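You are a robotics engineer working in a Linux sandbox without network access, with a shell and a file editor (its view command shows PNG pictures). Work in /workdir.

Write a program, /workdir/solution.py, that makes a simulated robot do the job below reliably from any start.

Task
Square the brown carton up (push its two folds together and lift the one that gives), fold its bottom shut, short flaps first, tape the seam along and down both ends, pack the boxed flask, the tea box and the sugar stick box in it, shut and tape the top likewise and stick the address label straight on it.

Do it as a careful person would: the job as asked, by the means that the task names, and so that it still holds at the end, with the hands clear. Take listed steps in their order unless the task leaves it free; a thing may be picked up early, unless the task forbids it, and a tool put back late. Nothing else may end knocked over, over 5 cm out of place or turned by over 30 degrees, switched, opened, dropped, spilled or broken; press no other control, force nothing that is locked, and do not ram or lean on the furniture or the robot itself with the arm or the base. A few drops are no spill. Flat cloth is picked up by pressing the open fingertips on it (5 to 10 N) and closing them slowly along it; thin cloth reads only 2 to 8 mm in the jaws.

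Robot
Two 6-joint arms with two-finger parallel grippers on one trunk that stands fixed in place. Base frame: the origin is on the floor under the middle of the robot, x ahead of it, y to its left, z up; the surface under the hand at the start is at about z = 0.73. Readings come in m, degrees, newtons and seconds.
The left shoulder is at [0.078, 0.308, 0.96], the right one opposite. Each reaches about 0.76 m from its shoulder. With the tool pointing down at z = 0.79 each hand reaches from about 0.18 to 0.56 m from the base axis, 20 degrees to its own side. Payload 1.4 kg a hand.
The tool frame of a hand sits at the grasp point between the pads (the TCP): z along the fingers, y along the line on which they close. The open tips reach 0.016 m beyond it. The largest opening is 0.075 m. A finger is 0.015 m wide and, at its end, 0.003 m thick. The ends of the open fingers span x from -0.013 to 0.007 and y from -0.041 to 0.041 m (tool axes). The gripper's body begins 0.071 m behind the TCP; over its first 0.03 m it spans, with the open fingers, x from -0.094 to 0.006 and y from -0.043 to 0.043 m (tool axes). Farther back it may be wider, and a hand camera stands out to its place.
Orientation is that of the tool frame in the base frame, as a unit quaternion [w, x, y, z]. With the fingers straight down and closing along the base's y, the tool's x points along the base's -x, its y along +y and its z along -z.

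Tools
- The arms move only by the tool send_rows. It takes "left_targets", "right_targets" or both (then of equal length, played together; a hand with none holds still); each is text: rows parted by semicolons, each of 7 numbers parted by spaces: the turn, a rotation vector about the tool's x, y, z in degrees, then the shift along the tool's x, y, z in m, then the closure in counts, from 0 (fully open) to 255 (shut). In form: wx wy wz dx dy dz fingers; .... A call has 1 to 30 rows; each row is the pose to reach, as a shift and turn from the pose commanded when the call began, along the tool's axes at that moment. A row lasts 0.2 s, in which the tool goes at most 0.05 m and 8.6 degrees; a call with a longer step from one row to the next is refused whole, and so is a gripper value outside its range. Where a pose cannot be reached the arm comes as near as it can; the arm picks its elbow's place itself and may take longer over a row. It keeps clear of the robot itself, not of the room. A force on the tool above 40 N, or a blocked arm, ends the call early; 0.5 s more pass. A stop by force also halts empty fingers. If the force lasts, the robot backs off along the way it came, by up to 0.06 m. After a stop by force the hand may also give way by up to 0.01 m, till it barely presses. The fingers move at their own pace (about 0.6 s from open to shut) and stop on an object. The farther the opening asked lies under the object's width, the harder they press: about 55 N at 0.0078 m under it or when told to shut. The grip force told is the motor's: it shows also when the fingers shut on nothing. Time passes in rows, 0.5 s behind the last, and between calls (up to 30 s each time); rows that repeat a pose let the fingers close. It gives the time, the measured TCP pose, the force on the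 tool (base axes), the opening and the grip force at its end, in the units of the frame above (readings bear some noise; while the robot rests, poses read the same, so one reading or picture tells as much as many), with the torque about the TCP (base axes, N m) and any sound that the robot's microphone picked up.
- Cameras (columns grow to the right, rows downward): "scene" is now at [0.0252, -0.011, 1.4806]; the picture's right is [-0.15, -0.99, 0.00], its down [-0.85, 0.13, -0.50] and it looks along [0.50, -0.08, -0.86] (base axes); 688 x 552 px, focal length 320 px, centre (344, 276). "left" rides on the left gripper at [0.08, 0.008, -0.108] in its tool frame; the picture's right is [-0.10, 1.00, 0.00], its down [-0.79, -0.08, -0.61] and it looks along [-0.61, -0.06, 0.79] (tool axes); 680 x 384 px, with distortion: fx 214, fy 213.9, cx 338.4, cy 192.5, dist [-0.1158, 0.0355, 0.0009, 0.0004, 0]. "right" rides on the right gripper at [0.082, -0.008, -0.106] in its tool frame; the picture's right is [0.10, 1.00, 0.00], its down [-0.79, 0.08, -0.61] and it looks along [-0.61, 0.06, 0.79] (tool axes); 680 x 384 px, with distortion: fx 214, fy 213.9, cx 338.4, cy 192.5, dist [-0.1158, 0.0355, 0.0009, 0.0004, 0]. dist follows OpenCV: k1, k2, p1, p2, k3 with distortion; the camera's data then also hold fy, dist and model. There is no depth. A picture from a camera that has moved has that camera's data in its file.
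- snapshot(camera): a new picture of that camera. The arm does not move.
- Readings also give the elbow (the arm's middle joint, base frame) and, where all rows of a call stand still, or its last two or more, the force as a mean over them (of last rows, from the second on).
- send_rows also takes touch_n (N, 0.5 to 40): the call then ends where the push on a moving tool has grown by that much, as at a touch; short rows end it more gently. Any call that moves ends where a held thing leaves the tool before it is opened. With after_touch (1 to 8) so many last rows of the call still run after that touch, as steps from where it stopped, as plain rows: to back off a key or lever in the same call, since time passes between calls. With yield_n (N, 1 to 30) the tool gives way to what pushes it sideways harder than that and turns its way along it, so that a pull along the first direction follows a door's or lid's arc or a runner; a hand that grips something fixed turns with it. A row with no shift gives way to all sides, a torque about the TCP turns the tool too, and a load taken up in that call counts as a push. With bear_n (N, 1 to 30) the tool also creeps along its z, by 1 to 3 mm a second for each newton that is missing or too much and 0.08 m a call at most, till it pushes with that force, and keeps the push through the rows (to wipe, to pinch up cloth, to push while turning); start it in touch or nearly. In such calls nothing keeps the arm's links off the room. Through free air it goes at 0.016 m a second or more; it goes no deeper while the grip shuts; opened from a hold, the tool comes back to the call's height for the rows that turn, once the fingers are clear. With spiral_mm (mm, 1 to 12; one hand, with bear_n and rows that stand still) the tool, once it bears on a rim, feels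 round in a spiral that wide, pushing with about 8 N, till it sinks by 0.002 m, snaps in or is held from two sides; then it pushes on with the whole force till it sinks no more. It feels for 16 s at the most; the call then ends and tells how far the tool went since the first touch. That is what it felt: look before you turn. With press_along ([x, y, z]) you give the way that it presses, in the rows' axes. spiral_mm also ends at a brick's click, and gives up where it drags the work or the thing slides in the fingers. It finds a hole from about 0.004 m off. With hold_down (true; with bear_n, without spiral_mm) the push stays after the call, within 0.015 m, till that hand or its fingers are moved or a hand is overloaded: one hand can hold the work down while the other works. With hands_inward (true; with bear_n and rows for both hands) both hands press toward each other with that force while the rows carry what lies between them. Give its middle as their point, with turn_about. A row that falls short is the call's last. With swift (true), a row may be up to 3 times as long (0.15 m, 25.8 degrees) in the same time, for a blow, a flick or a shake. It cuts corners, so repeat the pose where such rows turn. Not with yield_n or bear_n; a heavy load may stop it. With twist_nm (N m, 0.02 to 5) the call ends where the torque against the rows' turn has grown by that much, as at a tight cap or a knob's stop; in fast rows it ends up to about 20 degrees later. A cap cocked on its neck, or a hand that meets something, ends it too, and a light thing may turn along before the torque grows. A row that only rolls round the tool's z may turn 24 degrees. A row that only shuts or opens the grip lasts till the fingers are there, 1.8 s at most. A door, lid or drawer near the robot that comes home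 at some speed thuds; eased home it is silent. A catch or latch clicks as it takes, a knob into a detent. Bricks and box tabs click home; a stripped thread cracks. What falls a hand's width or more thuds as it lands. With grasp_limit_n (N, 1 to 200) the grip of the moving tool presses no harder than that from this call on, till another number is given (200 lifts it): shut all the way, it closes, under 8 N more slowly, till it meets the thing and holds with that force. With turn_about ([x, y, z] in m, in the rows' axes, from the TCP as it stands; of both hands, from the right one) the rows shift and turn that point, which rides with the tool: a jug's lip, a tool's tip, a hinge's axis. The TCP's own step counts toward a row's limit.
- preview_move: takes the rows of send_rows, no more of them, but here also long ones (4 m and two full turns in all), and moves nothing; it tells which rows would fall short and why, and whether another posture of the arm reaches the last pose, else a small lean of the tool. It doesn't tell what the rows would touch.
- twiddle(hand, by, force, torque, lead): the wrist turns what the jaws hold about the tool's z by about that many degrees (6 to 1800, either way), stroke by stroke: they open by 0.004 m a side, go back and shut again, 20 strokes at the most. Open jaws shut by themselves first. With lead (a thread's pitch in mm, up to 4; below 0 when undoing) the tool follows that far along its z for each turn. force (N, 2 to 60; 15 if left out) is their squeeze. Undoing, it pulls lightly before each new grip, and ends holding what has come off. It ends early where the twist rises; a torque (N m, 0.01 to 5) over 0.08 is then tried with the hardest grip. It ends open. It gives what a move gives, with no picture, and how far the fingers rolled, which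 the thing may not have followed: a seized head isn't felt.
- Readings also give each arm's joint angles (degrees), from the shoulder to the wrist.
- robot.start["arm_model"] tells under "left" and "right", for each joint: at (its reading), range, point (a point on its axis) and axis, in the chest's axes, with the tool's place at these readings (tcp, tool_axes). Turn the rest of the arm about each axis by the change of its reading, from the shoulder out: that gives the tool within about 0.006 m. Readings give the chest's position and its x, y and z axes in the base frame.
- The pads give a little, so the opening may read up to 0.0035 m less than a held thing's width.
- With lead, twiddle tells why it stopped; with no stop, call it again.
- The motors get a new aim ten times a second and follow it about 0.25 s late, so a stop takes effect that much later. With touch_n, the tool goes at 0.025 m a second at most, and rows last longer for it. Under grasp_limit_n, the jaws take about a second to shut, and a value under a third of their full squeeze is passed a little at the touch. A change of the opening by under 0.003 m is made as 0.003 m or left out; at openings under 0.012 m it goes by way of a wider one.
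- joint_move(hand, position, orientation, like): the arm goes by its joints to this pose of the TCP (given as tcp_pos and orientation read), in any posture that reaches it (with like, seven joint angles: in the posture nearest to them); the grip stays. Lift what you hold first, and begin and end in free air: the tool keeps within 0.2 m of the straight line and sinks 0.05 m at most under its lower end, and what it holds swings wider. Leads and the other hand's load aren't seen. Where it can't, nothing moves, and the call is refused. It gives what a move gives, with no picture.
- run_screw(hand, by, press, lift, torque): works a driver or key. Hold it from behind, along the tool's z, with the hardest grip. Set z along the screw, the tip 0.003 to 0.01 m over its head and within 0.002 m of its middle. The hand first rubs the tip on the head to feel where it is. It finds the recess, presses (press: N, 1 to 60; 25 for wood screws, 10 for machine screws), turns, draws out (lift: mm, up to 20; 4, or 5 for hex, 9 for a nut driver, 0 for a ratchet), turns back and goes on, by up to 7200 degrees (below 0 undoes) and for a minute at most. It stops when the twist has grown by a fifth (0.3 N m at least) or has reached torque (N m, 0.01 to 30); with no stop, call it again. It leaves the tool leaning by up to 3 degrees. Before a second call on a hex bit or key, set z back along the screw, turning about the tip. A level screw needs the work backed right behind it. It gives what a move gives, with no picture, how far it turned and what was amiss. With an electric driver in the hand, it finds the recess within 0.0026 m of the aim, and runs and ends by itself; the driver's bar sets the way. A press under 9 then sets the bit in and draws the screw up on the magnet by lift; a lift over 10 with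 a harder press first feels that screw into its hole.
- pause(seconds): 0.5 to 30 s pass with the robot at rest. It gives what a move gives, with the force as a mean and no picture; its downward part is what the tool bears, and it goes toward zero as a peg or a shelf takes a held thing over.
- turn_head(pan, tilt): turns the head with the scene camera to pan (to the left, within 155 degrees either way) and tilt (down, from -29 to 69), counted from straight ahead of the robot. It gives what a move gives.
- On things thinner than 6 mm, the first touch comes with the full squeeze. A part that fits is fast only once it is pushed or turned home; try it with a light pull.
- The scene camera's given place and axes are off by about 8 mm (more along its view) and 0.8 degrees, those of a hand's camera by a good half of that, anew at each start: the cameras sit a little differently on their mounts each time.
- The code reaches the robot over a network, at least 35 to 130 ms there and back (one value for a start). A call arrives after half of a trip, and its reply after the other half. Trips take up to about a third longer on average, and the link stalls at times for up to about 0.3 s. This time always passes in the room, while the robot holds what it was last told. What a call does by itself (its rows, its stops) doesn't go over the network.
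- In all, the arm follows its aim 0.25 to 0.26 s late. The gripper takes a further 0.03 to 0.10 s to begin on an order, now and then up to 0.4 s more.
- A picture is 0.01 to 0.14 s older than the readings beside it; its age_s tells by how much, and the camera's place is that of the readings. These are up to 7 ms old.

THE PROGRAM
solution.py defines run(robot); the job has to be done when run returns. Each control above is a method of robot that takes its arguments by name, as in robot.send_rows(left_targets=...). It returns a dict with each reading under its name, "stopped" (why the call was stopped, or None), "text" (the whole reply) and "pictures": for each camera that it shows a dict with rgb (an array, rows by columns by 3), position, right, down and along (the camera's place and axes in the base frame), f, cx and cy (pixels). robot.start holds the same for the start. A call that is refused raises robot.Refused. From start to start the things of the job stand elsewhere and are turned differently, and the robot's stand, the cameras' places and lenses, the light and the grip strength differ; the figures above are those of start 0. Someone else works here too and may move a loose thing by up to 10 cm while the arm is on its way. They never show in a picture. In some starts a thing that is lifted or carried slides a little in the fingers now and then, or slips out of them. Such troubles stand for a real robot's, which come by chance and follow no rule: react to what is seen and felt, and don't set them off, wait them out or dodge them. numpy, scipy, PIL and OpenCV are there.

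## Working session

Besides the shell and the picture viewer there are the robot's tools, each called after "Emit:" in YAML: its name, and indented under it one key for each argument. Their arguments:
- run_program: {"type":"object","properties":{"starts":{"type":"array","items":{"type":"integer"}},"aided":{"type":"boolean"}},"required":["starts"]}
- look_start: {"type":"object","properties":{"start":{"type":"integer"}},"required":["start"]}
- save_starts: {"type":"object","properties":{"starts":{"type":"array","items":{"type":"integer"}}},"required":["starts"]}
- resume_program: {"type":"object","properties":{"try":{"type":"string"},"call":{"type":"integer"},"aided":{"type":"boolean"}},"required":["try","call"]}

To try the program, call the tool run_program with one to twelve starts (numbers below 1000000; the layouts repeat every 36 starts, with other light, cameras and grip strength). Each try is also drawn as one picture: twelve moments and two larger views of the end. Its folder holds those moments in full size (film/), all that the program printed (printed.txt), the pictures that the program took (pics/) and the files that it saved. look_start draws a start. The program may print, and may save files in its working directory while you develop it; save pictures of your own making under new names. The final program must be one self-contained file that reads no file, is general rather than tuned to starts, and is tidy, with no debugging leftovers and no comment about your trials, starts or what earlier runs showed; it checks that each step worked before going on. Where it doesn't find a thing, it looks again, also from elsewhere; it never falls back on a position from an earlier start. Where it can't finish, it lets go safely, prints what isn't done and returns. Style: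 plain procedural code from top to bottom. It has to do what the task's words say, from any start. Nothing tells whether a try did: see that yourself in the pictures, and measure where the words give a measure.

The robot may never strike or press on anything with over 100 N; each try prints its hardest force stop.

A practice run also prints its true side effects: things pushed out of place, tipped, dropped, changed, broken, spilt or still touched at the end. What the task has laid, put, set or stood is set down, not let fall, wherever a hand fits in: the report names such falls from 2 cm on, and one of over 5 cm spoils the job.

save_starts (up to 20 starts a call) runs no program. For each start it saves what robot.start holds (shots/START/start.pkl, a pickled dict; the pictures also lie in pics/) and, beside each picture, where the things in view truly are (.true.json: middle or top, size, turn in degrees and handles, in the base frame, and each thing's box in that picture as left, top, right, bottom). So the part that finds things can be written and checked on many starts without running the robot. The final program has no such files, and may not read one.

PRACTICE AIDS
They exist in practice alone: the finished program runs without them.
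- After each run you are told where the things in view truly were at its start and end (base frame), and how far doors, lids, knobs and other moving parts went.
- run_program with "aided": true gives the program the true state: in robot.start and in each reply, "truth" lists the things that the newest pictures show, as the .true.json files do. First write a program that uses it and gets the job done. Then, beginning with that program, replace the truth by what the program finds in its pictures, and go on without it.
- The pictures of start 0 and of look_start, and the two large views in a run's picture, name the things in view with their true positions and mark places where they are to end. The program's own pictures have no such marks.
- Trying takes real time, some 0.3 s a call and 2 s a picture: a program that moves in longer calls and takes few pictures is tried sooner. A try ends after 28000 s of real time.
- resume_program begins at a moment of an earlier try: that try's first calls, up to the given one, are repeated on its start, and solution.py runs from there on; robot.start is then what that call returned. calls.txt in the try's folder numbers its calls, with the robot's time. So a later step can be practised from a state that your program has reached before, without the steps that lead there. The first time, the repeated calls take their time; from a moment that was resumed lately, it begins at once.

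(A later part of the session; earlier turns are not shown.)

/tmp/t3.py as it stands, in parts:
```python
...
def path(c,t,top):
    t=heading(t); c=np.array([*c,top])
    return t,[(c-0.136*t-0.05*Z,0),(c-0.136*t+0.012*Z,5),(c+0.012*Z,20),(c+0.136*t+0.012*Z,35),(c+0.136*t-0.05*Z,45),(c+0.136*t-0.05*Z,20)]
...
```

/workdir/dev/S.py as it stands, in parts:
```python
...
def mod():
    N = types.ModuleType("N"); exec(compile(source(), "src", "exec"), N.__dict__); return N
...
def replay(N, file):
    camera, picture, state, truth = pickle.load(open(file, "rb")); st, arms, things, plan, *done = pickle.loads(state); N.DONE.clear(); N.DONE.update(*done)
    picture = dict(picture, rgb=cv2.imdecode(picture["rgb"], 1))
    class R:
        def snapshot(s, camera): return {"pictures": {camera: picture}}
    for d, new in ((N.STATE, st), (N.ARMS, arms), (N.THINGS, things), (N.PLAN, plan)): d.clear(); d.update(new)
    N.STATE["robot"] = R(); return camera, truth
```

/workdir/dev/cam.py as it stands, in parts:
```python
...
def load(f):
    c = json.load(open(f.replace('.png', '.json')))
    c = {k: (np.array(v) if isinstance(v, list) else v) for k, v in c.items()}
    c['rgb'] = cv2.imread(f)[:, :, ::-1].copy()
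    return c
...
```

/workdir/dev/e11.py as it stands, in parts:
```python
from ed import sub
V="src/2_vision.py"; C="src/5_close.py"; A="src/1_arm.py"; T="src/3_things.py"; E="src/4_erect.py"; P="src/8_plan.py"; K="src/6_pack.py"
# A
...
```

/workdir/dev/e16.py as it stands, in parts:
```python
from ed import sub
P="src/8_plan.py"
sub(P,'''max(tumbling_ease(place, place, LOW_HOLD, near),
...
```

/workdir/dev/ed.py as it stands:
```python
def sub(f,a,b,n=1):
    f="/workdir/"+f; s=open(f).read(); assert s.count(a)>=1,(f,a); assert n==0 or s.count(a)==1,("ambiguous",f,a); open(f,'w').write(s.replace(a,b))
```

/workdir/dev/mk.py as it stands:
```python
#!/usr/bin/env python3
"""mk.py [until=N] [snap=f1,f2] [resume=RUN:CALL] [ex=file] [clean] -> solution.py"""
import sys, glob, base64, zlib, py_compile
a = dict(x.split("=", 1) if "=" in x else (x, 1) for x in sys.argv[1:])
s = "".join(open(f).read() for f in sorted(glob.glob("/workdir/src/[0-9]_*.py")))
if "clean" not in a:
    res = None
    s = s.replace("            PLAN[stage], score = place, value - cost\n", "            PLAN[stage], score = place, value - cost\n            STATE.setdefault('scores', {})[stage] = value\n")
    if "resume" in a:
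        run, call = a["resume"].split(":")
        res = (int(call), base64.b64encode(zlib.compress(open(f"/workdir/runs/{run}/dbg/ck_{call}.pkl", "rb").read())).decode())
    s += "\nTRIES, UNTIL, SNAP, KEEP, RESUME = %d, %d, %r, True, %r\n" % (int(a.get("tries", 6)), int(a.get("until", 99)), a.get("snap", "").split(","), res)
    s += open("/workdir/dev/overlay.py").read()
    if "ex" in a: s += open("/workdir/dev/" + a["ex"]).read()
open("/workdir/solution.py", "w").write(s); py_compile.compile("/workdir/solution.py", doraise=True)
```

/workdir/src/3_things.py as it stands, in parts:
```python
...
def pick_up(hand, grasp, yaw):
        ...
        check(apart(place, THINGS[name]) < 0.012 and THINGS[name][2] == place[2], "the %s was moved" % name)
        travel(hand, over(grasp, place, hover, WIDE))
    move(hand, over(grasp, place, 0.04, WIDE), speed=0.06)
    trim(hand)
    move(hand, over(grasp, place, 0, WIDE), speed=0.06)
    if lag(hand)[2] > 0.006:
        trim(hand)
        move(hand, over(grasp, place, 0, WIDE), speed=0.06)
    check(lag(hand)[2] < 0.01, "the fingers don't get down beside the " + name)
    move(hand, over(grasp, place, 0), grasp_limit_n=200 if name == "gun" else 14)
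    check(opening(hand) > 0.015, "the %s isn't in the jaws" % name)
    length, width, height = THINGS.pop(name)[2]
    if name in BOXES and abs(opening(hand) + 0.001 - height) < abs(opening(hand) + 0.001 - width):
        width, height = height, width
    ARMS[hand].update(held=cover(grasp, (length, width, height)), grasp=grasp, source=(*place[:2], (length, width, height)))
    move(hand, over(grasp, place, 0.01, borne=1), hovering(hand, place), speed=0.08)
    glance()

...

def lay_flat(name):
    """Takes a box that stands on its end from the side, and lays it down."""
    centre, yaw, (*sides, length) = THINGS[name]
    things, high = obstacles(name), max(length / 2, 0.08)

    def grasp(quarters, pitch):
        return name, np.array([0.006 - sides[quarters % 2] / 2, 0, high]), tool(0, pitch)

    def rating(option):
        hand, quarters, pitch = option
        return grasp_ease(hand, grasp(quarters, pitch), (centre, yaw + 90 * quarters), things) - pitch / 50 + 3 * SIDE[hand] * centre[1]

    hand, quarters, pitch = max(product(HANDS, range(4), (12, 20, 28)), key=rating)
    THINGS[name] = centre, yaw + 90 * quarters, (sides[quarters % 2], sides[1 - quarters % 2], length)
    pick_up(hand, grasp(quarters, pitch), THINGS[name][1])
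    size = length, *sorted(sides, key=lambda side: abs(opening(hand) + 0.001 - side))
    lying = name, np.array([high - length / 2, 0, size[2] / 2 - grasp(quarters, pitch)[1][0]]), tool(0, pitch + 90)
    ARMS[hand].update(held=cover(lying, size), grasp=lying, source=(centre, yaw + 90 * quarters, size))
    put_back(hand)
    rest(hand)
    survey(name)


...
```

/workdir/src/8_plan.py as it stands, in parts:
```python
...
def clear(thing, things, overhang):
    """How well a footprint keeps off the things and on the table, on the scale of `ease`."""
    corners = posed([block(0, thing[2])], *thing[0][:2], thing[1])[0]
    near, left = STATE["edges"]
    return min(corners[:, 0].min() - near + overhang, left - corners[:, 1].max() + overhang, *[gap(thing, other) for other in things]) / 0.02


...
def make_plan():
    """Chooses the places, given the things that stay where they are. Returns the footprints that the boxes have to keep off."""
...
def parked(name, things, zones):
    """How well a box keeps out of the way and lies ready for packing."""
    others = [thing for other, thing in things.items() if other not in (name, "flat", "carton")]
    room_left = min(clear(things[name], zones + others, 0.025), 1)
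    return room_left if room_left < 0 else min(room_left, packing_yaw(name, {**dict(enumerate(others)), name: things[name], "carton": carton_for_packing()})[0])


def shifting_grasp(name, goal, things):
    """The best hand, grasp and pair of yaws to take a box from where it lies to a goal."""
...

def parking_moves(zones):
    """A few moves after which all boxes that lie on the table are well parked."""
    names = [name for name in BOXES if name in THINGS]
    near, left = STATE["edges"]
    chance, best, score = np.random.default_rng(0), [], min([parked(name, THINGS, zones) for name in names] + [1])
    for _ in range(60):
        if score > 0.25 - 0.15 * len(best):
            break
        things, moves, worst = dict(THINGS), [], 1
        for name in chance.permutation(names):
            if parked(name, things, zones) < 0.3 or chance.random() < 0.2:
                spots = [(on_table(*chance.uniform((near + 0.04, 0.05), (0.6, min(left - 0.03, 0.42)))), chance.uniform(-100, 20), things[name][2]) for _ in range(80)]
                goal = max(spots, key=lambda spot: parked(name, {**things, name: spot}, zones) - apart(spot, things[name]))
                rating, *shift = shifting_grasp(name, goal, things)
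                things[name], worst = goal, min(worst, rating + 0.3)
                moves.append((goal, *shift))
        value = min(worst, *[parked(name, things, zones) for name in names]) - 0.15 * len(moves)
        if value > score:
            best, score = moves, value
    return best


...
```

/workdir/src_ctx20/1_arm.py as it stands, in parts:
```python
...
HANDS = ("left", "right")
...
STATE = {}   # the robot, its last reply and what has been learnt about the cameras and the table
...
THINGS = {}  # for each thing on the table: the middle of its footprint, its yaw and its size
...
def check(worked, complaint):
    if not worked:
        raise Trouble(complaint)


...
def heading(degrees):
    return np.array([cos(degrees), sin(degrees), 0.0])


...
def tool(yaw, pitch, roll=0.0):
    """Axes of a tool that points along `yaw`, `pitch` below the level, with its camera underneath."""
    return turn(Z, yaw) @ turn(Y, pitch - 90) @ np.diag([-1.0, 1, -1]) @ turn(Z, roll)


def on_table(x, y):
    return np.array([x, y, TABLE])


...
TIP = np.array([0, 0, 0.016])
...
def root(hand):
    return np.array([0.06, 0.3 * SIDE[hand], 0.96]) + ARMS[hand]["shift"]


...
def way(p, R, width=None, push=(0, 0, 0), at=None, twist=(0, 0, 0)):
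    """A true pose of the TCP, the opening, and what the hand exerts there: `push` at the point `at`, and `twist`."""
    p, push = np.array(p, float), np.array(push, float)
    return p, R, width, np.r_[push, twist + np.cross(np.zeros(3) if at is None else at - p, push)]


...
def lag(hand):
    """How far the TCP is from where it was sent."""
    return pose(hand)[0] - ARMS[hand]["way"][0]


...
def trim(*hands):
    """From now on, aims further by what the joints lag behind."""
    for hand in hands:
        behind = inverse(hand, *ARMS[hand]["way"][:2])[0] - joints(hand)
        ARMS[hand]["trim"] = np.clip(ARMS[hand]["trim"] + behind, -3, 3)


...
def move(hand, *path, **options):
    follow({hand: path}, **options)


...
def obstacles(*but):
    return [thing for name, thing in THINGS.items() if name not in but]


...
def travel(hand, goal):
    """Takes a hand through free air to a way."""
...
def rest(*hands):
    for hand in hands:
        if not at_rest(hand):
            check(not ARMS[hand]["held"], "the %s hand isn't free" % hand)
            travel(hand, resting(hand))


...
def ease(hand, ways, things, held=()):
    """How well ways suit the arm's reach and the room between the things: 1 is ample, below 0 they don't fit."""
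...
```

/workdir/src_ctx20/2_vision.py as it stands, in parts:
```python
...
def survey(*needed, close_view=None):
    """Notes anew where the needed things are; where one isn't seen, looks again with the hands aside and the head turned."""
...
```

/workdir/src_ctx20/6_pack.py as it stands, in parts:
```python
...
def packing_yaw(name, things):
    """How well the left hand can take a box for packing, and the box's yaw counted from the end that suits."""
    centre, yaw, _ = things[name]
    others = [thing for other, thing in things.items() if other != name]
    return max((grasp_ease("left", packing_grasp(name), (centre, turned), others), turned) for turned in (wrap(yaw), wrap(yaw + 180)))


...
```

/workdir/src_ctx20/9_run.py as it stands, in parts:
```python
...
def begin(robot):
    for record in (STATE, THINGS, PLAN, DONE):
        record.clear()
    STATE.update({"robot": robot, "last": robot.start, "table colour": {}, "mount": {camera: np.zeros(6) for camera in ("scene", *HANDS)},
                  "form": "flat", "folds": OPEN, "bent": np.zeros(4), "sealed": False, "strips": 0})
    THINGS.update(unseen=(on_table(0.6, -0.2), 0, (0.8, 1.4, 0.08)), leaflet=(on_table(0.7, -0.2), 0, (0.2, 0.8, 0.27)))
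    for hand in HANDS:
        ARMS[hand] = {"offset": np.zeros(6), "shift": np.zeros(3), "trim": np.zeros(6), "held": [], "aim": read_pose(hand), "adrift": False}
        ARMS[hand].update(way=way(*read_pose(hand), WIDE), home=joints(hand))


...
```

```bash
cd /workdir && cat src/1_arm.py
```

```text
"""Sets up a flat carton, tapes its bottom, packs three boxes, tapes its top and labels it.

Lengths are in metres, angles in degrees, forces in newtons, all in the robot's base frame unless said otherwise.
"""
import re
from contextlib import suppress
from itertools import product

import cv2
import numpy as np
from scipy.ndimage import map_coordinates
from scipy.spatial.transform import Rotation

X, Y, Z = np.eye(3)
TABLE = 0.73
HANDS = ("left", "right")
SIDE = {"left": 1.0, "right": -1.0}
CHANCE = np.random.default_rng(0)

STATE = {}   # the robot, its last reply and what has been learnt about the cameras and the table
ARMS = {}    # for each hand: its calibration, the way it was last sent to and what it holds
THINGS = {}  # for each thing on the table: the middle of its footprint, its yaw and its size
PLAN = {}    # for each stage of the job: the place on the table at which the arms can do it
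DONE = set()


class Trouble(Exception):
    """A step did not work."""


def check(worked, complaint):
    if not worked:
        raise Trouble(complaint)


# ---------------------------------------------------------------- geometry

def cos(degrees):
    return np.cos(np.radians(degrees))


def sin(degrees):
    return np.sin(np.radians(degrees))


def heading(degrees):
    return np.array([cos(degrees), sin(degrees), 0.0])


def wrap(degrees, period=360):
    return (degrees + period / 2) % period - period / 2


def turn(axis, degrees):
    x, y, z = axis
    cross = np.array([[0, -z, y], [z, 0, -x], [-y, x, 0]])
    angle = np.radians(degrees)[..., None, None]
    return np.eye(3) + np.sin(angle) * cross + (1 - np.cos(angle)) * (cross @ cross)


def rotvec(axes):
    return Rotation.from_matrix(axes).as_rotvec(degrees=True)


def tool(yaw, pitch, roll=0.0):
    """Axes of a tool that points along `yaw`, `pitch` below the level, with its camera underneath."""
    return turn(Z, yaw) @ turn(Y, pitch - 90) @ np.diag([-1.0, 1, -1]) @ turn(Z, roll)


def on_table(x, y):
    return np.array([x, y, TABLE])


def block(centre, size):
    return np.array([[x, y, z] for x in (-0.5, 0.5) for y in (-0.5, 0.5) for z in (-0.5, 0.5)]) * size + centre


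def posed(parts, x, y, yaw):
    axes = turn(Z, yaw)
    return [on_table(x, y) + part @ axes.T for part in parts]


def blend(one, other, part):
    """The place, a middle and a yaw, part of the way from one to another."""
    return one[0] + (other[0] - one[0]) * part, one[1] + (other[1] - one[1]) * part


def apart(one, other):
    """How far two places differ, with a degree counted as two millimetres."""
    return np.hypot(np.linalg.norm((one[0] - other[0])[:2]), 0.002 * wrap(one[1] - other[1], 180))


def gap(one, other):
    """The gap between the footprints of two things; negative where they overlap."""
    sides = [turn(Z, yaw)[:2, :2] for _, yaw, _ in (one, other)]
    normals = np.hstack(sides).T
    extent = sum(np.abs(normals @ axes) @ np.asarray(thing[2][:2]) / 2 for axes, thing in zip(sides, (one, other)))
    return (np.abs(normals @ (one[0] - other[0])[:2]) - extent).max()


# ---------------------------------------------------------------- the arms

LIMITS = np.array([[-148, 173], [-88, 118], [2, 175], [-88, 88], [2, 178], [-118, 118]], float)
SAFE_LIMITS = LIMITS + [[0, 0], [0, 0], [18, 0], [0, 0], [0, 0], [0, 0]]
STIFFNESS = np.array([80.0, 80, 80, 10, 10, 10])
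FELL_SHORT = " hand out of reach, approached as far as the arm can"
TIP = np.array([0, 0, 0.016])
WIDE = 0.075
HAND_BALLS = np.array([[-0.003, 0, 0.006, 0.011], [-0.01, 0, -0.018, 0.02], [-0.02, 0, -0.042, 0.03], [-0.058, 0, -0.052, 0.028],
                       [-0.015, 0.025, -0.08, 0.026], [-0.015, -0.025, -0.08, 0.026], [-0.072, 0.025, -0.08, 0.026],
                       [-0.072, -0.025, -0.08, 0.026], [-0.044, 0, -0.12, 0.038], [-0.044, 0, -0.165, 0.04],
                       [0.08, 0, -0.108, 0.022], [0.035, 0, -0.11, 0.015]])
TRUNK = [(on_table(0.04, 0), 0, (0.256, 0.86, 0.14)), (on_table(0, 0), 0, (0.14, 0.14, 0.8)),
         (on_table(0.06, 0.3), 0, (0.1, 0.1, 0.28)), (on_table(0.06, -0.3), 0, (0.1, 0.1, 0.28))]


def root(hand):
    return np.array([0.06, 0.3 * SIDE[hand], 0.96]) + ARMS[hand]["shift"]


def forward(hand, q):
    """Shoulder, elbow, wrist, wrist centre and TCP at these joint angles, and the tool's axes."""
    s, q = -SIDE[hand], np.transpose(q)
    r1 = turn(Z, s * q[0])
    r2 = r1 @ turn(Y, q[1])
    r3 = r2 @ turn(Y, q[2] - 90)
    r4 = r3 @ turn(Y, q[3] - 90)
    r6 = r4 @ turn(X, -s * (q[4] - 90)) @ turn(Z, -s * q[5])
    links = [r1 @ [0.02, 0, 0], r2 @ [0, 0, 0.264], r3 @ [0.245, 0, 0.06], r4 @ [0, 0, -0.074], r6 @ [-0.044, 0, -0.1663]]
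    return root(hand) + np.cumsum(links, axis=0), r6 @ np.diag([-1.0, 1, -1])


def inverse(hand, p, R):
    """Joint angles for this pose, and how many degrees (or millimetres of stretch) are left to the arm's limits."""
    s = -SIDE[hand]
    wrist = p - R @ [0.044, 0, 0.1663] - root(hand)
    yaw = np.degrees(np.arctan2(wrist[1], wrist[0]))
    local = turn(Z, -yaw) @ R @ np.diag([-1.0, 1, -1])
    pitch = wrap(np.degrees(np.arctan2(local[2, 2], -local[0, 2])) - 90) + 90
    side = np.degrees(np.arcsin(np.clip(-local[1, 2], -1, 1)))
    a = np.hypot(wrist[0], wrist[1]) - 0.02 - 0.074 * cos(pitch)
    b = wrist[2] + 0.074 * sin(pitch)
    upper, lower = 0.264, np.hypot(0.245, 0.06)
    d = min(np.hypot(a, b), 0.997 * (upper + lower))
    q2 = 90 - np.degrees(np.arctan2(b, a) + np.arccos(np.clip((upper ** 2 + d ** 2 - lower ** 2) / (2 * upper * d), -1, 1)))
    q3 = np.degrees(np.arccos(np.clip((d ** 2 - upper ** 2 - lower ** 2) / (2 * upper * lower), -1, 1)) + np.arctan2(0.06, 0.245))
    roll = (turn(Y, pitch - 90) @ turn(X, side)).T @ local
    q = np.array([s * yaw, q2, q3, pitch - q2 - q3 + 90, 90 - s * side, -s * np.degrees(np.arctan2(roll[1, 0], roll[0, 0]))])
    return q, min(spare(hand, q), (upper + lower - np.hypot(a, b)) * 1000)


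def spare(hand, q):
    read = q - ARMS[hand]["offset"]
    return min((read - LIMITS[:, 0]).min(), (LIMITS[:, 1] - read).min())


def wind_up(hand, q, wrench):
    """How far the soft joints give while the hand exerts this force and torque. An arm that gives much more counts as blocked."""
    if not wrench.any():
        return np.zeros(6)
    points, R = forward(hand, q)
    s = -SIDE[hand]
    across = turn(Z, s * q[0]) @ Y
    ahead = turn(Z, s * q[0]) @ turn(Y, q[1] + q[2] + q[3] - 180) @ X
    axes = np.array([s * Z, across, across, across, -s * ahead, s * R[:, 2]])
    levers = points[4] - np.vstack([root(hand), points[[0, 1, 2, 3, 3]]])
    give = np.degrees((np.cross(axes, levers) @ wrench[:3] + axes @ wrench[3:]) / STIFFNESS)
    return give * 17 / max(np.linalg.norm(give @ axes), 17)


def way(p, R, width=None, push=(0, 0, 0), at=None, twist=(0, 0, 0)):
    """A true pose of the TCP, the opening, and what the hand exerts there: `push` at the point `at`, and `twist`."""
    p, push = np.array(p, float), np.array(push, float)
    return p, R, width, np.r_[push, twist + np.cross(np.zeros(3) if at is None else at - p, push)]


def read_pose(hand):
    w, x, y, z = STATE["last"][hand + "_orientation"]
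    return np.array(STATE["last"][hand + "_tcp_pos"]), Rotation.from_quat([x, y, z, w]).as_matrix()


def joints(hand):
    p, R = read_pose(hand)
    return inverse(hand, p + ARMS[hand]["shift"], R)[0] + ARMS[hand]["offset"]


def pose(hand):
    points, R = forward(hand, joints(hand))
    return points[4], R


def point_of(hand, spot):
    p, R = pose(hand)
    return p + R @ spot


def lag(hand):
    """How far the TCP is from where it was sent."""
    return pose(hand)[0] - ARMS[hand]["way"][0]


def skew(hand):
    """By how much the tool is turned from where it was sent."""
    return np.linalg.norm(rotvec(pose(hand)[1] @ ARMS[hand]["way"][1].T))


def opening(hand):
    return STATE["last"][hand + "_opening"]


def command(hand, p, R, wrench):
    """The pose to send so that the soft arm truly stands at (p, R) while it exerts the wrench."""
    q, margin = inverse(hand, p, R)
    check(margin > -25, "the %s arm doesn't reach" % hand)
    points, axes = forward(hand, np.clip(q - ARMS[hand]["offset"] + ARMS[hand]["trim"] + wind_up(hand, q, wrench), *SAFE_LIMITS.T))
    return points[4] - ARMS[hand]["shift"], axes


def trim(*hands):
    """From now on, aims further by what the joints lag behind."""
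    for hand in hands:
        behind = inverse(hand, *ARMS[hand]["way"][:2])[0] - joints(hand)
        ARMS[hand]["trim"] = np.clip(ARMS[hand]["trim"] + behind, -3, 3)


def untrim(*hands):
    for hand in hands:
        ARMS[hand]["trim"] = np.zeros(6)


def rows_for(paths, speed, spin):
    """Rows that take the hands along their paths: the number of the way that each leads to, and each hand's aim."""
    rows, aims = [], {hand: ARMS[hand]["aim"] for hand in paths}
    for k, ways in enumerate(zip(*paths.values())):
        legs = {}
        for hand, (p, R, _, wrench) in zip(paths, ways):
            (p0, R0), (p1, R1) = aims[hand], command(hand, p, R, wrench)
            legs[hand], aims[hand] = (p0, R0, p1 - p0, rotvec(R0.T @ R1)), (p1, R1)
        seconds = max(max(np.linalg.norm(shift) / speed, np.linalg.norm(swing) / spin) for _, _, shift, swing in legs.values())
        count = max(1, int(np.ceil(seconds / 0.2 - 1e-6)))
        for part in np.arange(1, count + 1) / count:
            rows.append((k, {hand: (p0 + shift * part, R0 @ Rotation.from_rotvec(swing * part, degrees=True).as_matrix())
                             for hand, (p0, R0, shift, swing) in legs.items()}))
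    return rows


def follow(paths, speed=0.2, spin=40.0, **options):
    """Plays equally long lists of ways for the given hands, together. A way that falls short is left for the next one."""
    paths = {hand: [(p, R, ARMS[hand]["way"][2] if width is None else width, wrench) for p, R, width, wrench in path] for hand, path in paths.items()}
    rows = rows_for(paths, speed, spin)
    while rows:
        count = int(np.ceil(len(rows) / np.ceil(len(rows) / 30)))
        chunk, rows, texts = rows[:count], rows[count:], {}
        for hand, path in paths.items():
            p0, R0 = ARMS[hand]["aim"]
            texts[hand + "_targets"] = "; ".join("%.3f %.3f %.3f %.5f %.5f %.5f %d" % (
                *rotvec(R0.T @ aims[hand][1]), *(R0.T @ (aims[hand][0] - p0)), round(255 * (1 - path[k][2] / WIDE))) for k, aims in chunk)
        STATE["last"] = STATE["robot"].send_rows(**texts, **options)
        short = {hand: re.match(r"row (\d+)", STATE["last"].get(hand + FELL_SHORT, "")) for hand in paths}
        k, aims = chunk[min([int(found[1]) for found in short.values() if found] + [count]) - 1]
        for hand, path in paths.items():
            ARMS[hand].update(way=path[k], aim=aims[hand])
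        if STATE["last"]["stopped"] or any(gone_limp(hand) for hand in HANDS):
            resume_after_stop(paths)
            raise Trouble(STATE["last"]["stopped"] or "an arm has gone limp")
        if any(short.values()):
            for hand in paths:
                if short[hand]:
                    ARMS[hand].update(aim=command(hand, *pose(hand), paths[hand][k][3]), adrift=True)
                paths[hand] = paths[hand][k + 1:]
            rows = rows_for(paths, speed, spin)


def settle(hand):
    """After a stop or a short row the hand's aim is known only roughly. A joint move, in free air, sets it anew."""
    p, R = ARMS[hand]["aim"]
    if ARMS[hand]["adrift"]:
        with suppress(STATE["robot"].Refused):
            STATE["last"] = STATE["robot"].joint_move(hand=hand, position=p.tolist(), like=list(STATE["last"][hand + "_joint angles"]),
                                                      orientation=np.roll(Rotation.from_matrix(R).as_quat(), 1).tolist())
            ARMS[hand]["adrift"] = False


def gone_limp(hand):
    """Whether an empty hand stands far from its aim and yet presses on nothing."""
    given = np.linalg.norm(rotvec(read_pose(hand)[1] @ ARMS[hand]["aim"][1].T))
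    force, torque = (np.linalg.norm(STATE["last"][hand + reading]) for reading in ("_wrist_force", "_moment"))
    return given > 12 and force < 4 and torque < 0.3 and not ARMS[hand]["held"] and ARMS[hand]["way"][3].any()


def resume_after_stop(moving):
    """A stop leaves both hands limp where they stand."""
    for hand in HANDS:
        ARMS[hand].update(aim=read_pose(hand), adrift=True)
        if "(%s hand): the held thing left" % hand in str(STATE["last"]["stopped"]):
            ARMS[hand]["held"] = []
        if hand in moving:
            ARMS[hand]["way"] = way(*pose(hand), ARMS[hand]["way"][2])
            untrim(hand)


def move(hand, *path, **options):
    follow({hand: path}, **options)


def both(*makers, **options):
    follow({hand: [make(hand) for make in makers] for hand in HANDS}, **options)


def body(hand, q, width, held):
    """Middles and radii of balls that cover the forearm, the hand and what it holds."""
    (_, elbow, wrist, centre, tcp), R = forward(hand, q)
    ahead = np.cross(centre - wrist, turn(Z, -SIDE[hand] * np.transpose(q)[0]) @ Y)
    spread = np.array([0, width / 2, 0, 0])
    balls = np.vstack([HAND_BALLS[:3] + spread, HAND_BALLS[:3] - spread, HAND_BALLS[3:], *held])
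    arm = [np.linspace(elbow, wrist, 6, axis=-2), np.linspace(centre, centre + 0.6 * ahead, 2, axis=-2)]
    middles = np.concatenate(arm + [tcp[..., None, :] + balls[:, :3] @ np.swapaxes(R, -1, -2)], axis=-2)
    return middles, np.r_[np.full(8, 0.042), balls[:, 3]]


def present_body(hand):
    return body(hand, joints(hand), opening(hand), ARMS[hand]["held"])


def room(middles, radii, things):
    """How far balls keep from the trunk and from the things. A fourth figure in a size tells how far the front leans back."""
    gaps = []
    for centre, yaw, size in TRUNK + list(things):
        local = (middles - centre) @ turn(Z, yaw)
        d = np.abs(local) - np.multiply(size[:3], (0.5, 0.5, 1))
        gaps.append(np.linalg.norm(np.maximum(d, 0), axis=-1) + np.minimum(d.max(-1), 0))
        if len(size) > 3:
            gaps[-1] = np.maximum(gaps[-1], (local + size[0] / 2 * X) @ (sin(size[3]) * Z - cos(size[3]) * X))
    return (np.min(gaps, axis=0) - radii).min(-1)


def obstacles(*but):
    return [thing for name, thing in THINGS.items() if name not in but]


def route(hand, start, end):
    """Joint angles to pass so that the arm keeps clear of the table, the things and the other arm, with its wrist ahead of its shoulder."""
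    others, sizes = present_body("left" if hand == "right" else "right")
    things, ends = obstacles(), np.array([start, end])

    def clearance(q):
        middles, radii = body(hand, q, ARMS[hand]["way"][2], ARMS[hand]["held"])
        between = (np.linalg.norm(middles[..., None, :] - others, axis=-1) - sizes).min(-1) - 0.01
        ahead = ((middles[..., 6, :] - root(hand)) * (turn(Z, -SIDE[hand] * q[:, 0]) @ X)).sum(-1) - 0.06
        return np.min([room(middles, radii, things), (np.minimum(between, middles[..., 2] - TABLE) - radii).min(-1), ahead], axis=0)

    tight = clearance(ends)

    def free(a, b, margin=0.03):
        q = np.linspace(a, b, int(np.abs(b - a).max() / 2.5) + 2)
        need = np.minimum((tight + 0.001 * np.abs(q[:, None] - ends).max(-1)).min(-1), margin) - 0.003
        return (clearance(q) >= need).all()

    def scattered(q, by):
        return np.clip(q + CHANCE.normal(size=6) * by, LIMITS[:, 0] + [8, 8, 25, 8, 8, 8], LIMITS[:, 1] - 8)

    def length(a, b, c):
        middles = body(hand, np.vstack([np.linspace(a, b, 5), np.linspace(b, c, 5)]), 0, ARMS[hand]["held"])[0]
        return np.linalg.norm(np.diff(middles, axis=0), axis=-1).sum()

    def drawn_tight(path):
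        for i in CHANCE.permutation(list(range(1, len(path) - 1)) * 150):
            a, b, c = path[i - 1:i + 2]
            q = scattered(b + ((a + c) / 2 - b) * CHANCE.uniform(0, 0.4), CHANCE.uniform(0, 8))
            if length(a, q, c) < length(a, b, c) and free(a, q, 0.04) and free(q, c, 0.04):
                path[i] = q
        return path[1:]

    trees = [[[start]], [[end]]]
    for k in range(2000):
        ours, theirs = trees[k % 2], trees[1 - k % 2]
        target = scattered(ends[k % 2], CHANCE.uniform(10, 50))
        path = min(ours, key=lambda branch: np.linalg.norm(branch[-1] - target))
        if k > 0:
            step = path[-1] + (target - path[-1]) * min(1, 30 / np.linalg.norm(target - path[-1]))
            if not free(path[-1], step):
                continue
            path = path + [step]
            ours.append(path)
        other = min(theirs, key=lambda branch: np.linalg.norm(branch[-1] - path[-1]))
        if free(path[-1], other[-1]):
            path = other + path[::-1] if k % 2 else path + other[::-1]
            short = [start]
            while len(path) > 1:
                path = path[next(i for i in range(len(path) - 1, 0, -1) if i == 1 or free(path[0], path[i])):]
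                short.append(path[0])
            return drawn_tight(short)
    raise Trouble("the %s arm finds no free way" % hand)


def travel(hand, goal):
    """Takes a hand through free air to a way."""
    p, R, width, wrench = ARMS[hand]["way"]
    if goal[2] is not None:
        width = goal[2]
        ARMS[hand]["way"] = p, R, width, wrench
    q = [inverse(hand, p, R)[0]]
    for via in route(hand, q[0], inverse(hand, *goal[:2])[0]):
        q += list(np.linspace(q[-1], via, int(np.abs(via - q[-1]).max() * 2) + 2)[1:])
    points, axes = forward(hand, np.array(q))
    steps = np.maximum(np.linalg.norm(np.diff(points[4], axis=0), axis=1) / 0.036,
                       np.linalg.norm(rotvec(np.swapaxes(axes[:-1], 1, 2) @ axes[1:]), axis=1) / 7.2)
    rows = np.flatnonzero(np.diff(np.floor(np.cumsum(steps)))) + 1
    untrim(hand)
    settle(hand)
    move(hand, *[(points[4][i], axes[i], width, wrench) for i in rows], goal, speed=0.23, spin=42)
    if np.linalg.norm(lag(hand)) > 0.04:
        ARMS[hand].update(way=way(*pose(hand), width), aim=read_pose(hand), adrift=True)
        raise Trouble("the %s hand doesn't get there" % hand)
    settle(hand)


def resting(hand):
    """A way aside, out of the scene camera's view of the table."""
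    return way([0.2, 0.56 * SIDE[hand], 1.02], tool(45 * SIDE[hand], 70), WIDE)


def at_rest(hand):
    return np.linalg.norm(pose(hand)[0] - resting(hand)[0]) < 0.03


def rest(*hands):
    for hand in hands:
        if not at_rest(hand):
            check(not ARMS[hand]["held"], "the %s hand isn't free" % hand)
            travel(hand, resting(hand))


def arms_apart(left, right):
    """How far the arms keep from each other in the postures that they are sent to for these ways."""
    bodies = []
    for hand, (p, R, width, wrench) in zip(HANDS, (left, right)):
        q = inverse(hand, p, R)[0]
        bodies.append(body(hand, q + wind_up(hand, q, wrench), width, ()))
    (middles, radii), (others, sizes) = bodies
    return (np.linalg.norm(middles[:, None] - others, axis=-1) - radii[:, None] - sizes).min()


def ease(hand, ways, things, held=()):
    """How well ways suit the arm's reach and the room between the things: 1 is ample, below 0 they don't fit."""
    worst = 1.0
    for p, R, width, wrench in ways:
        q, margin = inverse(hand, p, R)
        if margin < -10:
            return margin / 10
        middles, radii = body(hand, q, width, held)
        camera = (p + R @ HAND_BALLS[10, :3])[2] - HAND_BALLS[10, 3] - TABLE
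        worst = min(worst, margin / 10, spare(hand, q + wind_up(hand, q, wrench)) / 10, min(room(middles, radii, things), camera) / 0.02)
    return worst
```

```bash
cd /workdir/dev && cat S.py && sed -n 1,80p dry.py && grep -n "^BOXES" -A4 ../src/2_vision.py
```

```text
"""offline access to the source"""
import types, glob, pickle, json, cv2, numpy as np
from cam import load
from V import sheet, draw
def source(): return "".join(open(f).read() for f in sorted(glob.glob("/workdir/src/[0-9]_*.py")))
def mod():
    N = types.ModuleType("N"); exec(compile(source(), "src", "exec"), N.__dict__); return N
class Still:
    """a robot that shows given pictures"""
    def __init__(s, last, files): s.start = last; s.files = files
    def snapshot(s, camera): return dict(s.start, pictures={camera: load(s.files[camera])})
    def turn_head(s, **k): pass
def replay(N, file):
    camera, picture, state, truth = pickle.load(open(file, "rb")); st, arms, things, plan, *done = pickle.loads(state); N.DONE.clear(); N.DONE.update(*done)
    picture = dict(picture, rgb=cv2.imdecode(picture["rgb"], 1))
    class R:
        def snapshot(s, camera): return {"pictures": {camera: picture}}
    for d, new in ((N.STATE, st), (N.ARMS, arms), (N.THINGS, things), (N.PLAN, plan)): d.clear(); d.update(new)
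    N.STATE["robot"] = R(); return camera, truth
"""dry run on layouts: python dry.py starts..."""
from S import *
import sys,time,traceback
from multiprocessing import Pool
L=pickle.load(open("layouts.pkl","rb"))
import os; VERB=os.environ.get('V')
def one(s):
    N=mod(); last=pickle.load(open(f'../shots/{s}/start.pkl','rb')); out=[]; worst={}
    class R:
        Refused=RuntimeError; start=last
        def send_rows(s,**k): return dict(last,stopped=None,text="",heard="rip")
        def turn_head(s,**k): pass
        def pause(s,**k): return dict(last,stopped=None,text="")
    N.begin(R()); N.THINGS.clear(); N.THINGS.update(L[s][1]); N.STATE["edges"]=L[s][0]; N.STATE["shear"]=0; N.STATE["attitude"]=N.ON_PLATE; N.STATE["gun place"]=N.THINGS["gun"]
    N.read_pose=lambda h:N.ARMS[h]["way"][:2]; N.DONE.add("bearings"); N.confirm_carton=N.glance=N.recognise_carton=lambda:None; N.bare_length=lambda *a:0; N.settle=lambda h:None; N.gone_limp=lambda h:False; N.note_slip=lambda:None
    N.opening=lambda h:max(N.ARMS[h]["way"][2],.022 if N.ARMS[h]["held"] else .001)
    N.look=lambda c="scene":None; N.find=lambda n,v:True; N.survey=lambda *a:None; N.check=lambda a,b:None
    N.find_label=lambda v,g,z:(g,1)
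    def fc(folds=None,loose=4):
        N.note_carton(N.STATE["form"],N.THINGS["carton"],N.STATE["folds"] if folds is None else folds); return N.on_rim(N.STATE["form"],N.THINGS["carton"])
    N.find_carton=fc; po=N.point_of
    def point_of(h,spot):
        w=N.ARMS[h]["way"][3][:3]; return po(h,spot)+(w*.003 if np.linalg.norm(w)>12 else 0)
    ro=N.roller_on
    def roller_on(box):
        a,s,u=ro(box); return a+.03*(a<-.13 and u>-.006),s,u-.03*(a>.125)
    N.roller_on=roller_on
    N.point_of=point_of; fo=N.follow; moves=[]
    def where():
        f=sys._getframe(2)
        while f.f_code.co_name in("move","both","travel","rest","roll","set_grip"): f=f.f_back
        return "%s:%d"%(f.f_code.co_name,f.f_lineno)
    def follow(paths,**k):
        at=where()
        def note(kind,v,limit):
            if v<limit: key=(at.split(":")[0],kind); worst[key]=min(worst.get(key,(9e9,)),(round(v),at.split(":")[1]))
        for h,path in paths.items():
            for p,Rr,w,wr in path:
                q,m=N.inverse(h,p,Rr)
                if m<-5 and VERB: print(at,h,p.round(2),q.round(),round(m))
                note(h[0]+"reach",min(m,N.spare(h,q+N.wind_up(h,q,wr))),1)
                b=N.body(h,q,N.ARMS[h]["way"][2] if w is None else w,N.ARMS[h]["held"])
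                note(h[0]+"trunk",1000*N.room(*b,[]),0); trunk,N.TRUNK=N.TRUNK,[]
                for n in N.THINGS:
                    if n in("carton","flat") or (at.split(":")[0] in("pick_up","put_down") and N.gap(N.THINGS[n],(p,0,(0.01,0.01)))<.03): continue
                    note(h[0]+"hits "+n,1000*N.room(*b,N.obstacles(*[o for o in N.THINGS if o!=n])[:None if n=="leaflet" else 1]),0)
                N.TRUNK=trunk
        if at.startswith("put_down") and k.get("speed")==.05: moves.append(N.ARMS[list(paths)[0]]["grasp"][0][0]+list(paths)[0][0].upper())
        fo(paths,**k)
    N.follow=follow; t=time.time(); N.rest(*N.HANDS)
    for name,step,_ in N.STEPS[1:]:
        N.STATE["scores"]={}
        try: step()
        except N.Trouble as e: out.append("TROUBLE %s: %s"%(name,e)); break
        if name.startswith("squar"): out.append("plan "+" ".join("%s%d"%(k[:2]+k[5:6],round(10*v)) for k,v in N.STATE["scores"].items() if v<.55)+"".join(" %s(%d %d %d)"%(k[:2],*N.PLAN[k][0][:2]*100,N.PLAN[k][1]) for k in("square","shut bottom up","tape bottom up","on end","pack")))
        if name.startswith("stick"): out.append("lab %.1f"%N.STATE["scores"]["label"])
    return "%d %ds %s "%(s,time.time()-t,"".join(moves))+"; ".join(out)+" "+"; ".join("%s:%s %s %d"%(k[0],v[1],k[1],v[0]) for k,v in worst.items())
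if __name__=="__main__":
    for r in Pool(2).imap(one,map(int,sys.argv[1:])): print(r,flush=True)
212:BOXES = {"flask": ((0.17, 0.054, 0.054), (-0.13, 0.07)), "tea": ((0.115, 0.052, 0.042), (-0.27, -0.46)), "sugar": ((0.11, 0.045, 0.035), (0.63, 0.07))}
213-ROLL = np.array([[0.033 + 0.055 * cos(a), 0.0075 + 0.055 * sin(a), w] for a in range(0, 360, 20) for w in (-0.024, 0.024)])
214-GUN = [ROLL, block((-0.09, -0.018, 0), (0.126, 0.022, 0.03))]
215-NOSE = block((0.1415, -0.0505, 0), (0.024, 0.024, 0.05))
216-SIDE_PLATE = np.array([[x, y, -0.029] for x, y in ((-0.045, 0.021), (-0.045, -0.028), (0.15, -0.06), (0.15, -0.04), (0.065, 0.02))])
```

```bash
cd /workdir/dev && export OMP_NUM_THREADS=1 OPENBLAS_NUM_THREADS=1 && cat > /tmp/r1.py <<'EOF'
import sys; sys.path.insert(0,'/workdir/dev')
from S import *
N=mod(); replay(N,"/workdir/runs/120_start95/dbg/look_302.pkl")
print({k:(v[0][:2].round(3).tolist(),round(v[1]),v[2]) for k,v in N.THINGS.items()}, N.STATE["edges"])
z=N.make_plan()
print("parked",N.parked("tea",N.THINGS,z),N.parked("sugar",N.THINGS,z), N.packing_yaw("tea",N.THINGS))
r=N.shifting_grasp("tea",N.THINGS["tea"],N.THINGS); print(r[0],r[1],r[3])
t=N.THINGS["tea"]
for x in (.54,.56,.58,.60,.62,.64,.66,.68):
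    row=[]
    for yaw in (0,20,40,60,84,110,135,160):
        th=dict(N.THINGS,tea=(N.on_table(x,t[0][1]),yaw,t[2]))
        row.append("%5.1f/%5.1f"%(N.packing_yaw("tea",th)[0],N.shifting_grasp("tea",th["tea"],th)[0]))
    print(x,*row)
EOF
python3 /tmp/r1.py; sed -n '/^def find(/,/^def carton_at/p' ../src/2_vision.py | head -150
```

```text
{'feeder': ([0.664, 0.186], -25, (0.156, 0.12, 0.075)), 'leaflet': ([0.774, -0.134], -6, (0.193, 0.42, 0.265, 30)), np.str_('sugar'): ([0.469, 0.418], 80, (0.11, 0.045, 0.035)), np.str_('tea'): ([0.625, 0.404], 84, (0.115, 0.052, 0.042)), 'carton': ([0.405, -0.043], 33, (0.177, 0.247, np.float64(0.19395158109203986))), 'gun': ([0.42, -0.5], 65, (0.307, 0.125, 0.058))} (np.float64(0.30015285576760936), np.float64(0.5002806208808678))
parked -1.7910282494623009 1 (np.float64(-1.7910282494623009), np.float64(83.56591121930381))
-1.3072992534464256 left 83.56591121930381
0.54   1.0/  1.0   1.0/  1.0   1.0/  0.7   0.8/  0.3  -0.1/  0.2   1.0/  0.4   1.0/  0.9   1.0/  1.0
0.56   1.0/  1.0   1.0/  1.0   1.0/  1.0   1.0/  1.0   0.9/  1.0   1.0/  1.0   1.0/  1.0   1.0/  1.0
0.58   1.0/  1.0   1.0/  1.0   1.0/  1.0   1.0/  1.0   1.0/  1.0   0.4/  0.3   1.0/  1.0   1.0/  1.0
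0.6   1.0/  1.0   1.0/  1.0   1.0/  1.0   1.0/  1.0  -0.4/  0.0  -1.5/ -1.1   1.0/  1.0   1.0/  0.9
0.62   1.0/  1.0   1.0/  1.0   1.0/  1.0   0.3/  1.0  -1.4/ -1.2  -2.3/ -2.3  -0.3/  1.0   1.0/  1.0
0.64   0.5/  1.0   0.5/  1.0  -0.2/  1.0  -1.7/  1.0  -3.4/ -2.4  -4.2/ -4.2  -1.2/  1.0  -0.2/  1.0
0.66  -1.4/  1.0  -1.4/  1.0  -1.3/  0.7  -2.7/  0.6  -5.4/ -4.4  -6.1/ -6.1  -3.2/  0.8  -1.3/  0.7
0.68  -2.5/  0.7  -2.5/  1.0  -3.2/  1.0  -4.7/ -0.3  -7.4/ -6.4  -8.0/ -7.9  -5.1/  0.3  -3.2/  0.7
def find(name, view, tipped=False):
    """Looks for a thing near where it was, then anywhere on the table, and notes its place. Returns how well it is seen, or 0.
    A `tipped` box has come to stand on its end, or to lie again."""
    parts, evidence, size, yaws = shape(name, view)
    if tipped:
        parts, size = [block((0, 0, size[0] / 2), size[::-1])], size[::-1]

    def near(guesses):
        return (*locate(view, lambda x: posed(parts, *x), evidence, guesses, (0.02, 0.02, 12)), ON_PLATE) if guesses else (None, 0, ON_PLATE)

    found = [near([(*THINGS[name][0][:2], THINGS[name][1])] if name in THINGS and not tipped else [])]
    if name == "gun" and found[0][1] < 0.78:
        found.append(locate_gun(view, evidence))
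    if max(match for _, match, _ in found) < 0.6:
        found.append(near([(*spot, yaw) for spot in blobs(view, evidence, TABLE + size[2] / 2) for yaw in yaws]))
    x, match, attitude = max(found, key=lambda option: option[1])
    if match < (0.62 if tipped else 0.5):
        return 0
    THINGS[name] = (on_table(*x[:2]), wrap(x[2]), (0.307, 0.125, 0.15) if attitude[0] % 180 else size)
    if name == "gun":
        STATE["attitude"] = attitude
    return match


def find_either_way(name, view, close_view):
    """Like `find`, but a box is taken to have tipped if that suits the picture much better, or if a hand's picture agrees on it."""
    match = find(name, view)
    if name not in BOXES or match > 0.7 and not close_view or not all(map(at_rest, HANDS)):
        return match
    before = dict(THINGS)
    close = close_view and find(name, close_view, True) and THINGS[name]
    THINGS.update(before)
    rival = find(name, view, True)
    if rival > match + 0.08 or rival and close and np.linalg.norm(close[0] - THINGS[name][0]) < 0.012:
        return rival
    THINGS.update(before)
    return match


def find_edges(view):
    """The x of the table's near edge and the y of its left edge."""
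    blue = ((distance(view, (0, 0)) < 0.07) & (view["colour"][..., 2] > -0.45)).astype(np.uint8)
    _, labels, stats, _ = cv2.connectedComponentsWithStats(cv2.morphologyEx(blue, cv2.MORPH_OPEN, np.ones((3, 3))))
    areas = np.r_[0, stats[1:, cv2.CC_STAT_AREA]]
    spots = on_level(view, np.argwhere(areas[labels] > 0.15 * areas.max())[:, ::-1], TABLE)
    STATE["edges"] = np.percentile(spots[:, 0], 0.5), np.percentile(spots[:, 1], 99.7)


def survey(*needed, close_view=None):
    """Notes anew where the needed things are; where one isn't seen, looks again with the hands aside and the head turned."""
    for pan in (None, -10, 15, -35):
        if pan is not None:
            rest(*[hand for hand in HANDS if not ARMS[hand]["held"] and not ARMS[hand]["way"][3].any()])
            STATE["robot"].turn_head(pan=pan, tilt=62)
        view = look()
        needed = [name for name in needed if not find_either_way(name, view, close_view)]
        if pan is not None:
            STATE["robot"].turn_head(pan=-10, tilt=62)
        if not needed:
            return
    raise Trouble("can't find the " + " and the ".join(needed))


def glance():
    """Notes things that have clearly been moved. The arms may hide too much of them to tell more."""
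    view = look()
    for name, before in list(THINGS.items()):
        if name in (*BOXES, "gun") and (find(name, view) < 0.68 or np.linalg.norm(THINGS[name][0] - before[0]) < 0.025):
            THINGS[name] = before


# ---------------------------------------------------------------- the carton

# A standing carton's yaw points to its far long wall; a lying one's along its flaps, from the near ones to the far ones.
RIM = {"bottom up": 0.187, "upright": 0.105}
LYING = {"lying": (0.273, 0.247, 0.177), "on end": (0.193, 0.177, 0.247)}
FLAP = 0.085
OPEN, SHUT = (0, 0, 0, 0), (90, 90, 90, 90)


def carton_parts(form, shear, folds):
    """The walls and the upper flaps (left, near, right, far), which are folded inward by these angles."""
    if form in LYING:
        walls = block((0, 0, LYING[form][2] / 2), LYING[form])
        return [walls + np.outer(walls[:, 2], sin(shear) * Y + (cos(shear) - 1) * Z)]
    rim = np.array([[x, y + x * sin(shear), RIM[form]] for x, y in ((0.0885, 0.1235), (-0.0885, 0.1235), (-0.0885, -0.1235), (0.0885, -0.1235))])
    parts = [np.vstack([rim, rim * [1, 1, 0]])]
    for a, b, fold in zip(rim, np.roll(rim, -1, axis=0), folds):
        edge = FLAP * (cos(fold) * Z + sin(fold) * np.cross(Z, b - a) / np.linalg.norm(b - a))
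        parts.append(np.array([a, b, a + edge, b + edge]))
    return parts


def carton_at(form, place, folds=OPEN):
```

```bash
cd /workdir/dev && export OMP_NUM_THREADS=1 OPENBLAS_NUM_THREADS=1 && cat > /tmp/e2.py <<'EOF'
import sys; sys.path.insert(0,'/workdir/dev')
from ed import sub
sub("src/3_things.py", """    check(lag(hand)[2] < 0.01, "the fingers don't get down beside the " + name)
""", """    STATE["awkward"] = name if lag(hand)[2] > 0.01 else None
    check(not STATE["awkward"], "the fingers don't get down beside the " + name)
""")
sub("src/9_run.py", """"sealed": False, "strips": 0})""", """"sealed": False, "strips": 0, "awkward": None})""")
sub("src/8_plan.py", """def parking_moves(zones):""", '''def draw_nearer(name):
    """Draws a box that can't be grasped where it lies to a better spot, with shut fingertips pressed on its top."""
    (centre, yaw, size), things = THINGS[name], obstacles(name)
    outward = {hand: np.degrees(np.arctan2(*(centre - root(hand))[1::-1])) for hand in HANDS}

    def pressing(hand, pitch, shift, rise=0.0, push=(0, 0, 0)):
        R, tip = tool(outward[hand], pitch), centre + shift + (size[2] + 0.003 + rise) * Z
        return way(tip - R @ TIP, R, 0.0, push, tip)

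    def rating(option):
        hand, pitch, shift = option
        there = {**THINGS, name: (centre + shift, yaw, size)}
        return min(ease(hand, [pressing(hand, pitch, part * shift, rise) for part in (0, 1) for rise in (0, 0.05)], things),
                   *[clear((centre + part * shift, yaw, size), things, 0.02) + 0.3 for part in (0.5, 1)],
                   max(packing_yaw(name, there)[0], shifting_grasp(name, there[name], there)[0] - 0.3))

    hand, pitch, shift = max([(hand, pitch, -distance * heading(outward[hand] + aside)) for hand in HANDS for pitch in (70, 55, 40)
                              for distance in (0.06, 0.035, 0.09, 0.13) for aside in (0, -35, 35, -70, 70)], key=rating)
    rest(*[other for other in HANDS if other != hand])
    travel(hand, pressing(hand, pitch, 0, 0.05))
    move(hand, pressing(hand, pitch, 0, 0.015), speed=0.06)
    trim(hand)
    move(hand, pressing(hand, pitch, 0), pressing(hand, pitch, 0, 0, -5 * Z), speed=0.04)
    move(hand, *[pressing(hand, pitch, part * shift, 0, 2 * shift / np.linalg.norm(shift) - 5 * Z) for part in (0, 0.5, 1)], speed=0.05)
    THINGS[name], STATE["awkward"] = (centre + shift, yaw, size), None
    move(hand, pressing(hand, pitch, shift), pressing(hand, pitch, shift, 0.05), speed=0.08)
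    rest(hand)
    survey(name)


def parking_moves(zones):''')
sub("src/8_plan.py", """            lay_flat(name)
""", """            lay_flat(name)
        elif name in THINGS and (STATE["awkward"] == name or shifting_grasp(name, THINGS[name], {name: THINGS[name]})[0] < 0):
            draw_nearer(name)
""")
EOF
python3 /tmp/e2.py; cat > /tmp/r2.py <<'EOF'
import sys; sys.path.insert(0,'/workdir/dev')
from S import *
import time
N=mod(); replay(N,"/workdir/runs/120_start95/dbg/look_302.pkl")
L=pickle.load(open("/workdir/dev/layouts.pkl","rb"))
for s in range(36):
    th=L[s][1]
    r=[(n,round(N.shifting_grasp(n,th[n],{n:th[n]})[0],1),round(N.shifting_grasp(n,th[n],th)[0],1)) for n in N.BOXES]
    if min(min(x[1:]) for x in r)<0.5: print(s,r)
N.rest=N.survey=N.trim=lambda *a:None
N.travel=lambda h,w:print("travel",h,w[0].round(3), w[1][:,2].round(2))
N.move=lambda h,*w,**k:print(w[-1][0].round(3))
t=time.time(); N.draw_nearer("tea"); print(time.time()-t, N.THINGS["tea"])
EOF
python3 /tmp/r2.py
```

```text
Traceback (most recent call last):
  File "/tmp/r2.py", line 8, in <module>
    r=[(n,round(N.shifting_grasp(n,th[n],{n:th[n]})[0],1),round(N.shifting_grasp(n,th[n],th)[0],1)) for n in N.BOXES]
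                ~~~~~~~~~~~~~~~~^^^^^^^^^^^^^^^^^^^
  File "src", line 2275, in shifting_grasp
  File "src", line 1017, in box_grasp
KeyError: 'flask'
```

```bash
cd /workdir/dev && export OMP_NUM_THREADS=1 OPENBLAS_NUM_THREADS=1 && sed -i 's/^    th=L\[s\]\[1\]/    th=L[s][1]; N.THINGS.update(th)/; s/^N.rest=N.survey/replay(N,"\/workdir\/runs\/120_start95\/dbg\/look_302.pkl")\nN.rest=N.survey/' /tmp/r2.py && python3 /tmp/r2.py
```

```text
1 [('flask', 1.0, 1.0), ('tea', 1.0, np.float64(0.6)), ('sugar', 1.0, np.float64(0.2))]
17 [('flask', 1.0, 1.0), ('tea', 1.0, 1.0), ('sugar', np.float64(0.7), np.float64(0.2))]
21 [('flask', 1.0, 1.0), ('tea', 1.0, np.float64(0.3)), ('sugar', np.float64(0.9), np.float64(-0.3))]
22 [('flask', 1.0, 1.0), ('tea', 1.0, 1.0), ('sugar', 1.0, np.float64(-0.6))]
26 [('flask', 1.0, 1.0), ('tea', 1.0, np.float64(0.9)), ('sugar', 1.0, np.float64(0.2))]
28 [('flask', 1.0, 1.0), ('tea', 1.0, np.float64(0.9)), ('sugar', 1.0, np.float64(0.1))]
30 [('flask', 1.0, 1.0), ('tea', 1.0, np.float64(0.6)), ('sugar', 1.0, np.float64(0.2))]
travel left [0.616 0.402 0.838] [ 0.56  0.11 -0.82]
[0.616 0.402 0.803]
[0.616 0.402 0.788]
[0.557 0.391 0.788]
[0.557 0.391 0.838]
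1.547123908996582 (array([0.56588978, 0.39314638, 0.73      ]), np.float64(83.56591121930381), (0.115, 0.052, 0.042))
```

```bash
cd /workdir && ls runs/120_start95/dbg/ck_* && python3 dev/mk.py tries=3 until=8 resume=120_start95:289 snap=draw_nearer
```

```text
runs/120_start95/dbg/ck_0.pkl
runs/120_start95/dbg/ck_107.pkl
runs/120_start95/dbg/ck_232.pkl
runs/120_start95/dbg/ck_249.pkl
runs/120_start95/dbg/ck_261.pkl
runs/120_start95/dbg/ck_281.pkl
runs/120_start95/dbg/ck_289.pkl
runs/120_start95/dbg/ck_30.pkl
runs/120_start95/dbg/ck_300.pkl
runs/120_start95/dbg/ck_311.pkl
runs/120_start95/dbg/ck_322.pkl
runs/120_start95/dbg/ck_95.pkl
```

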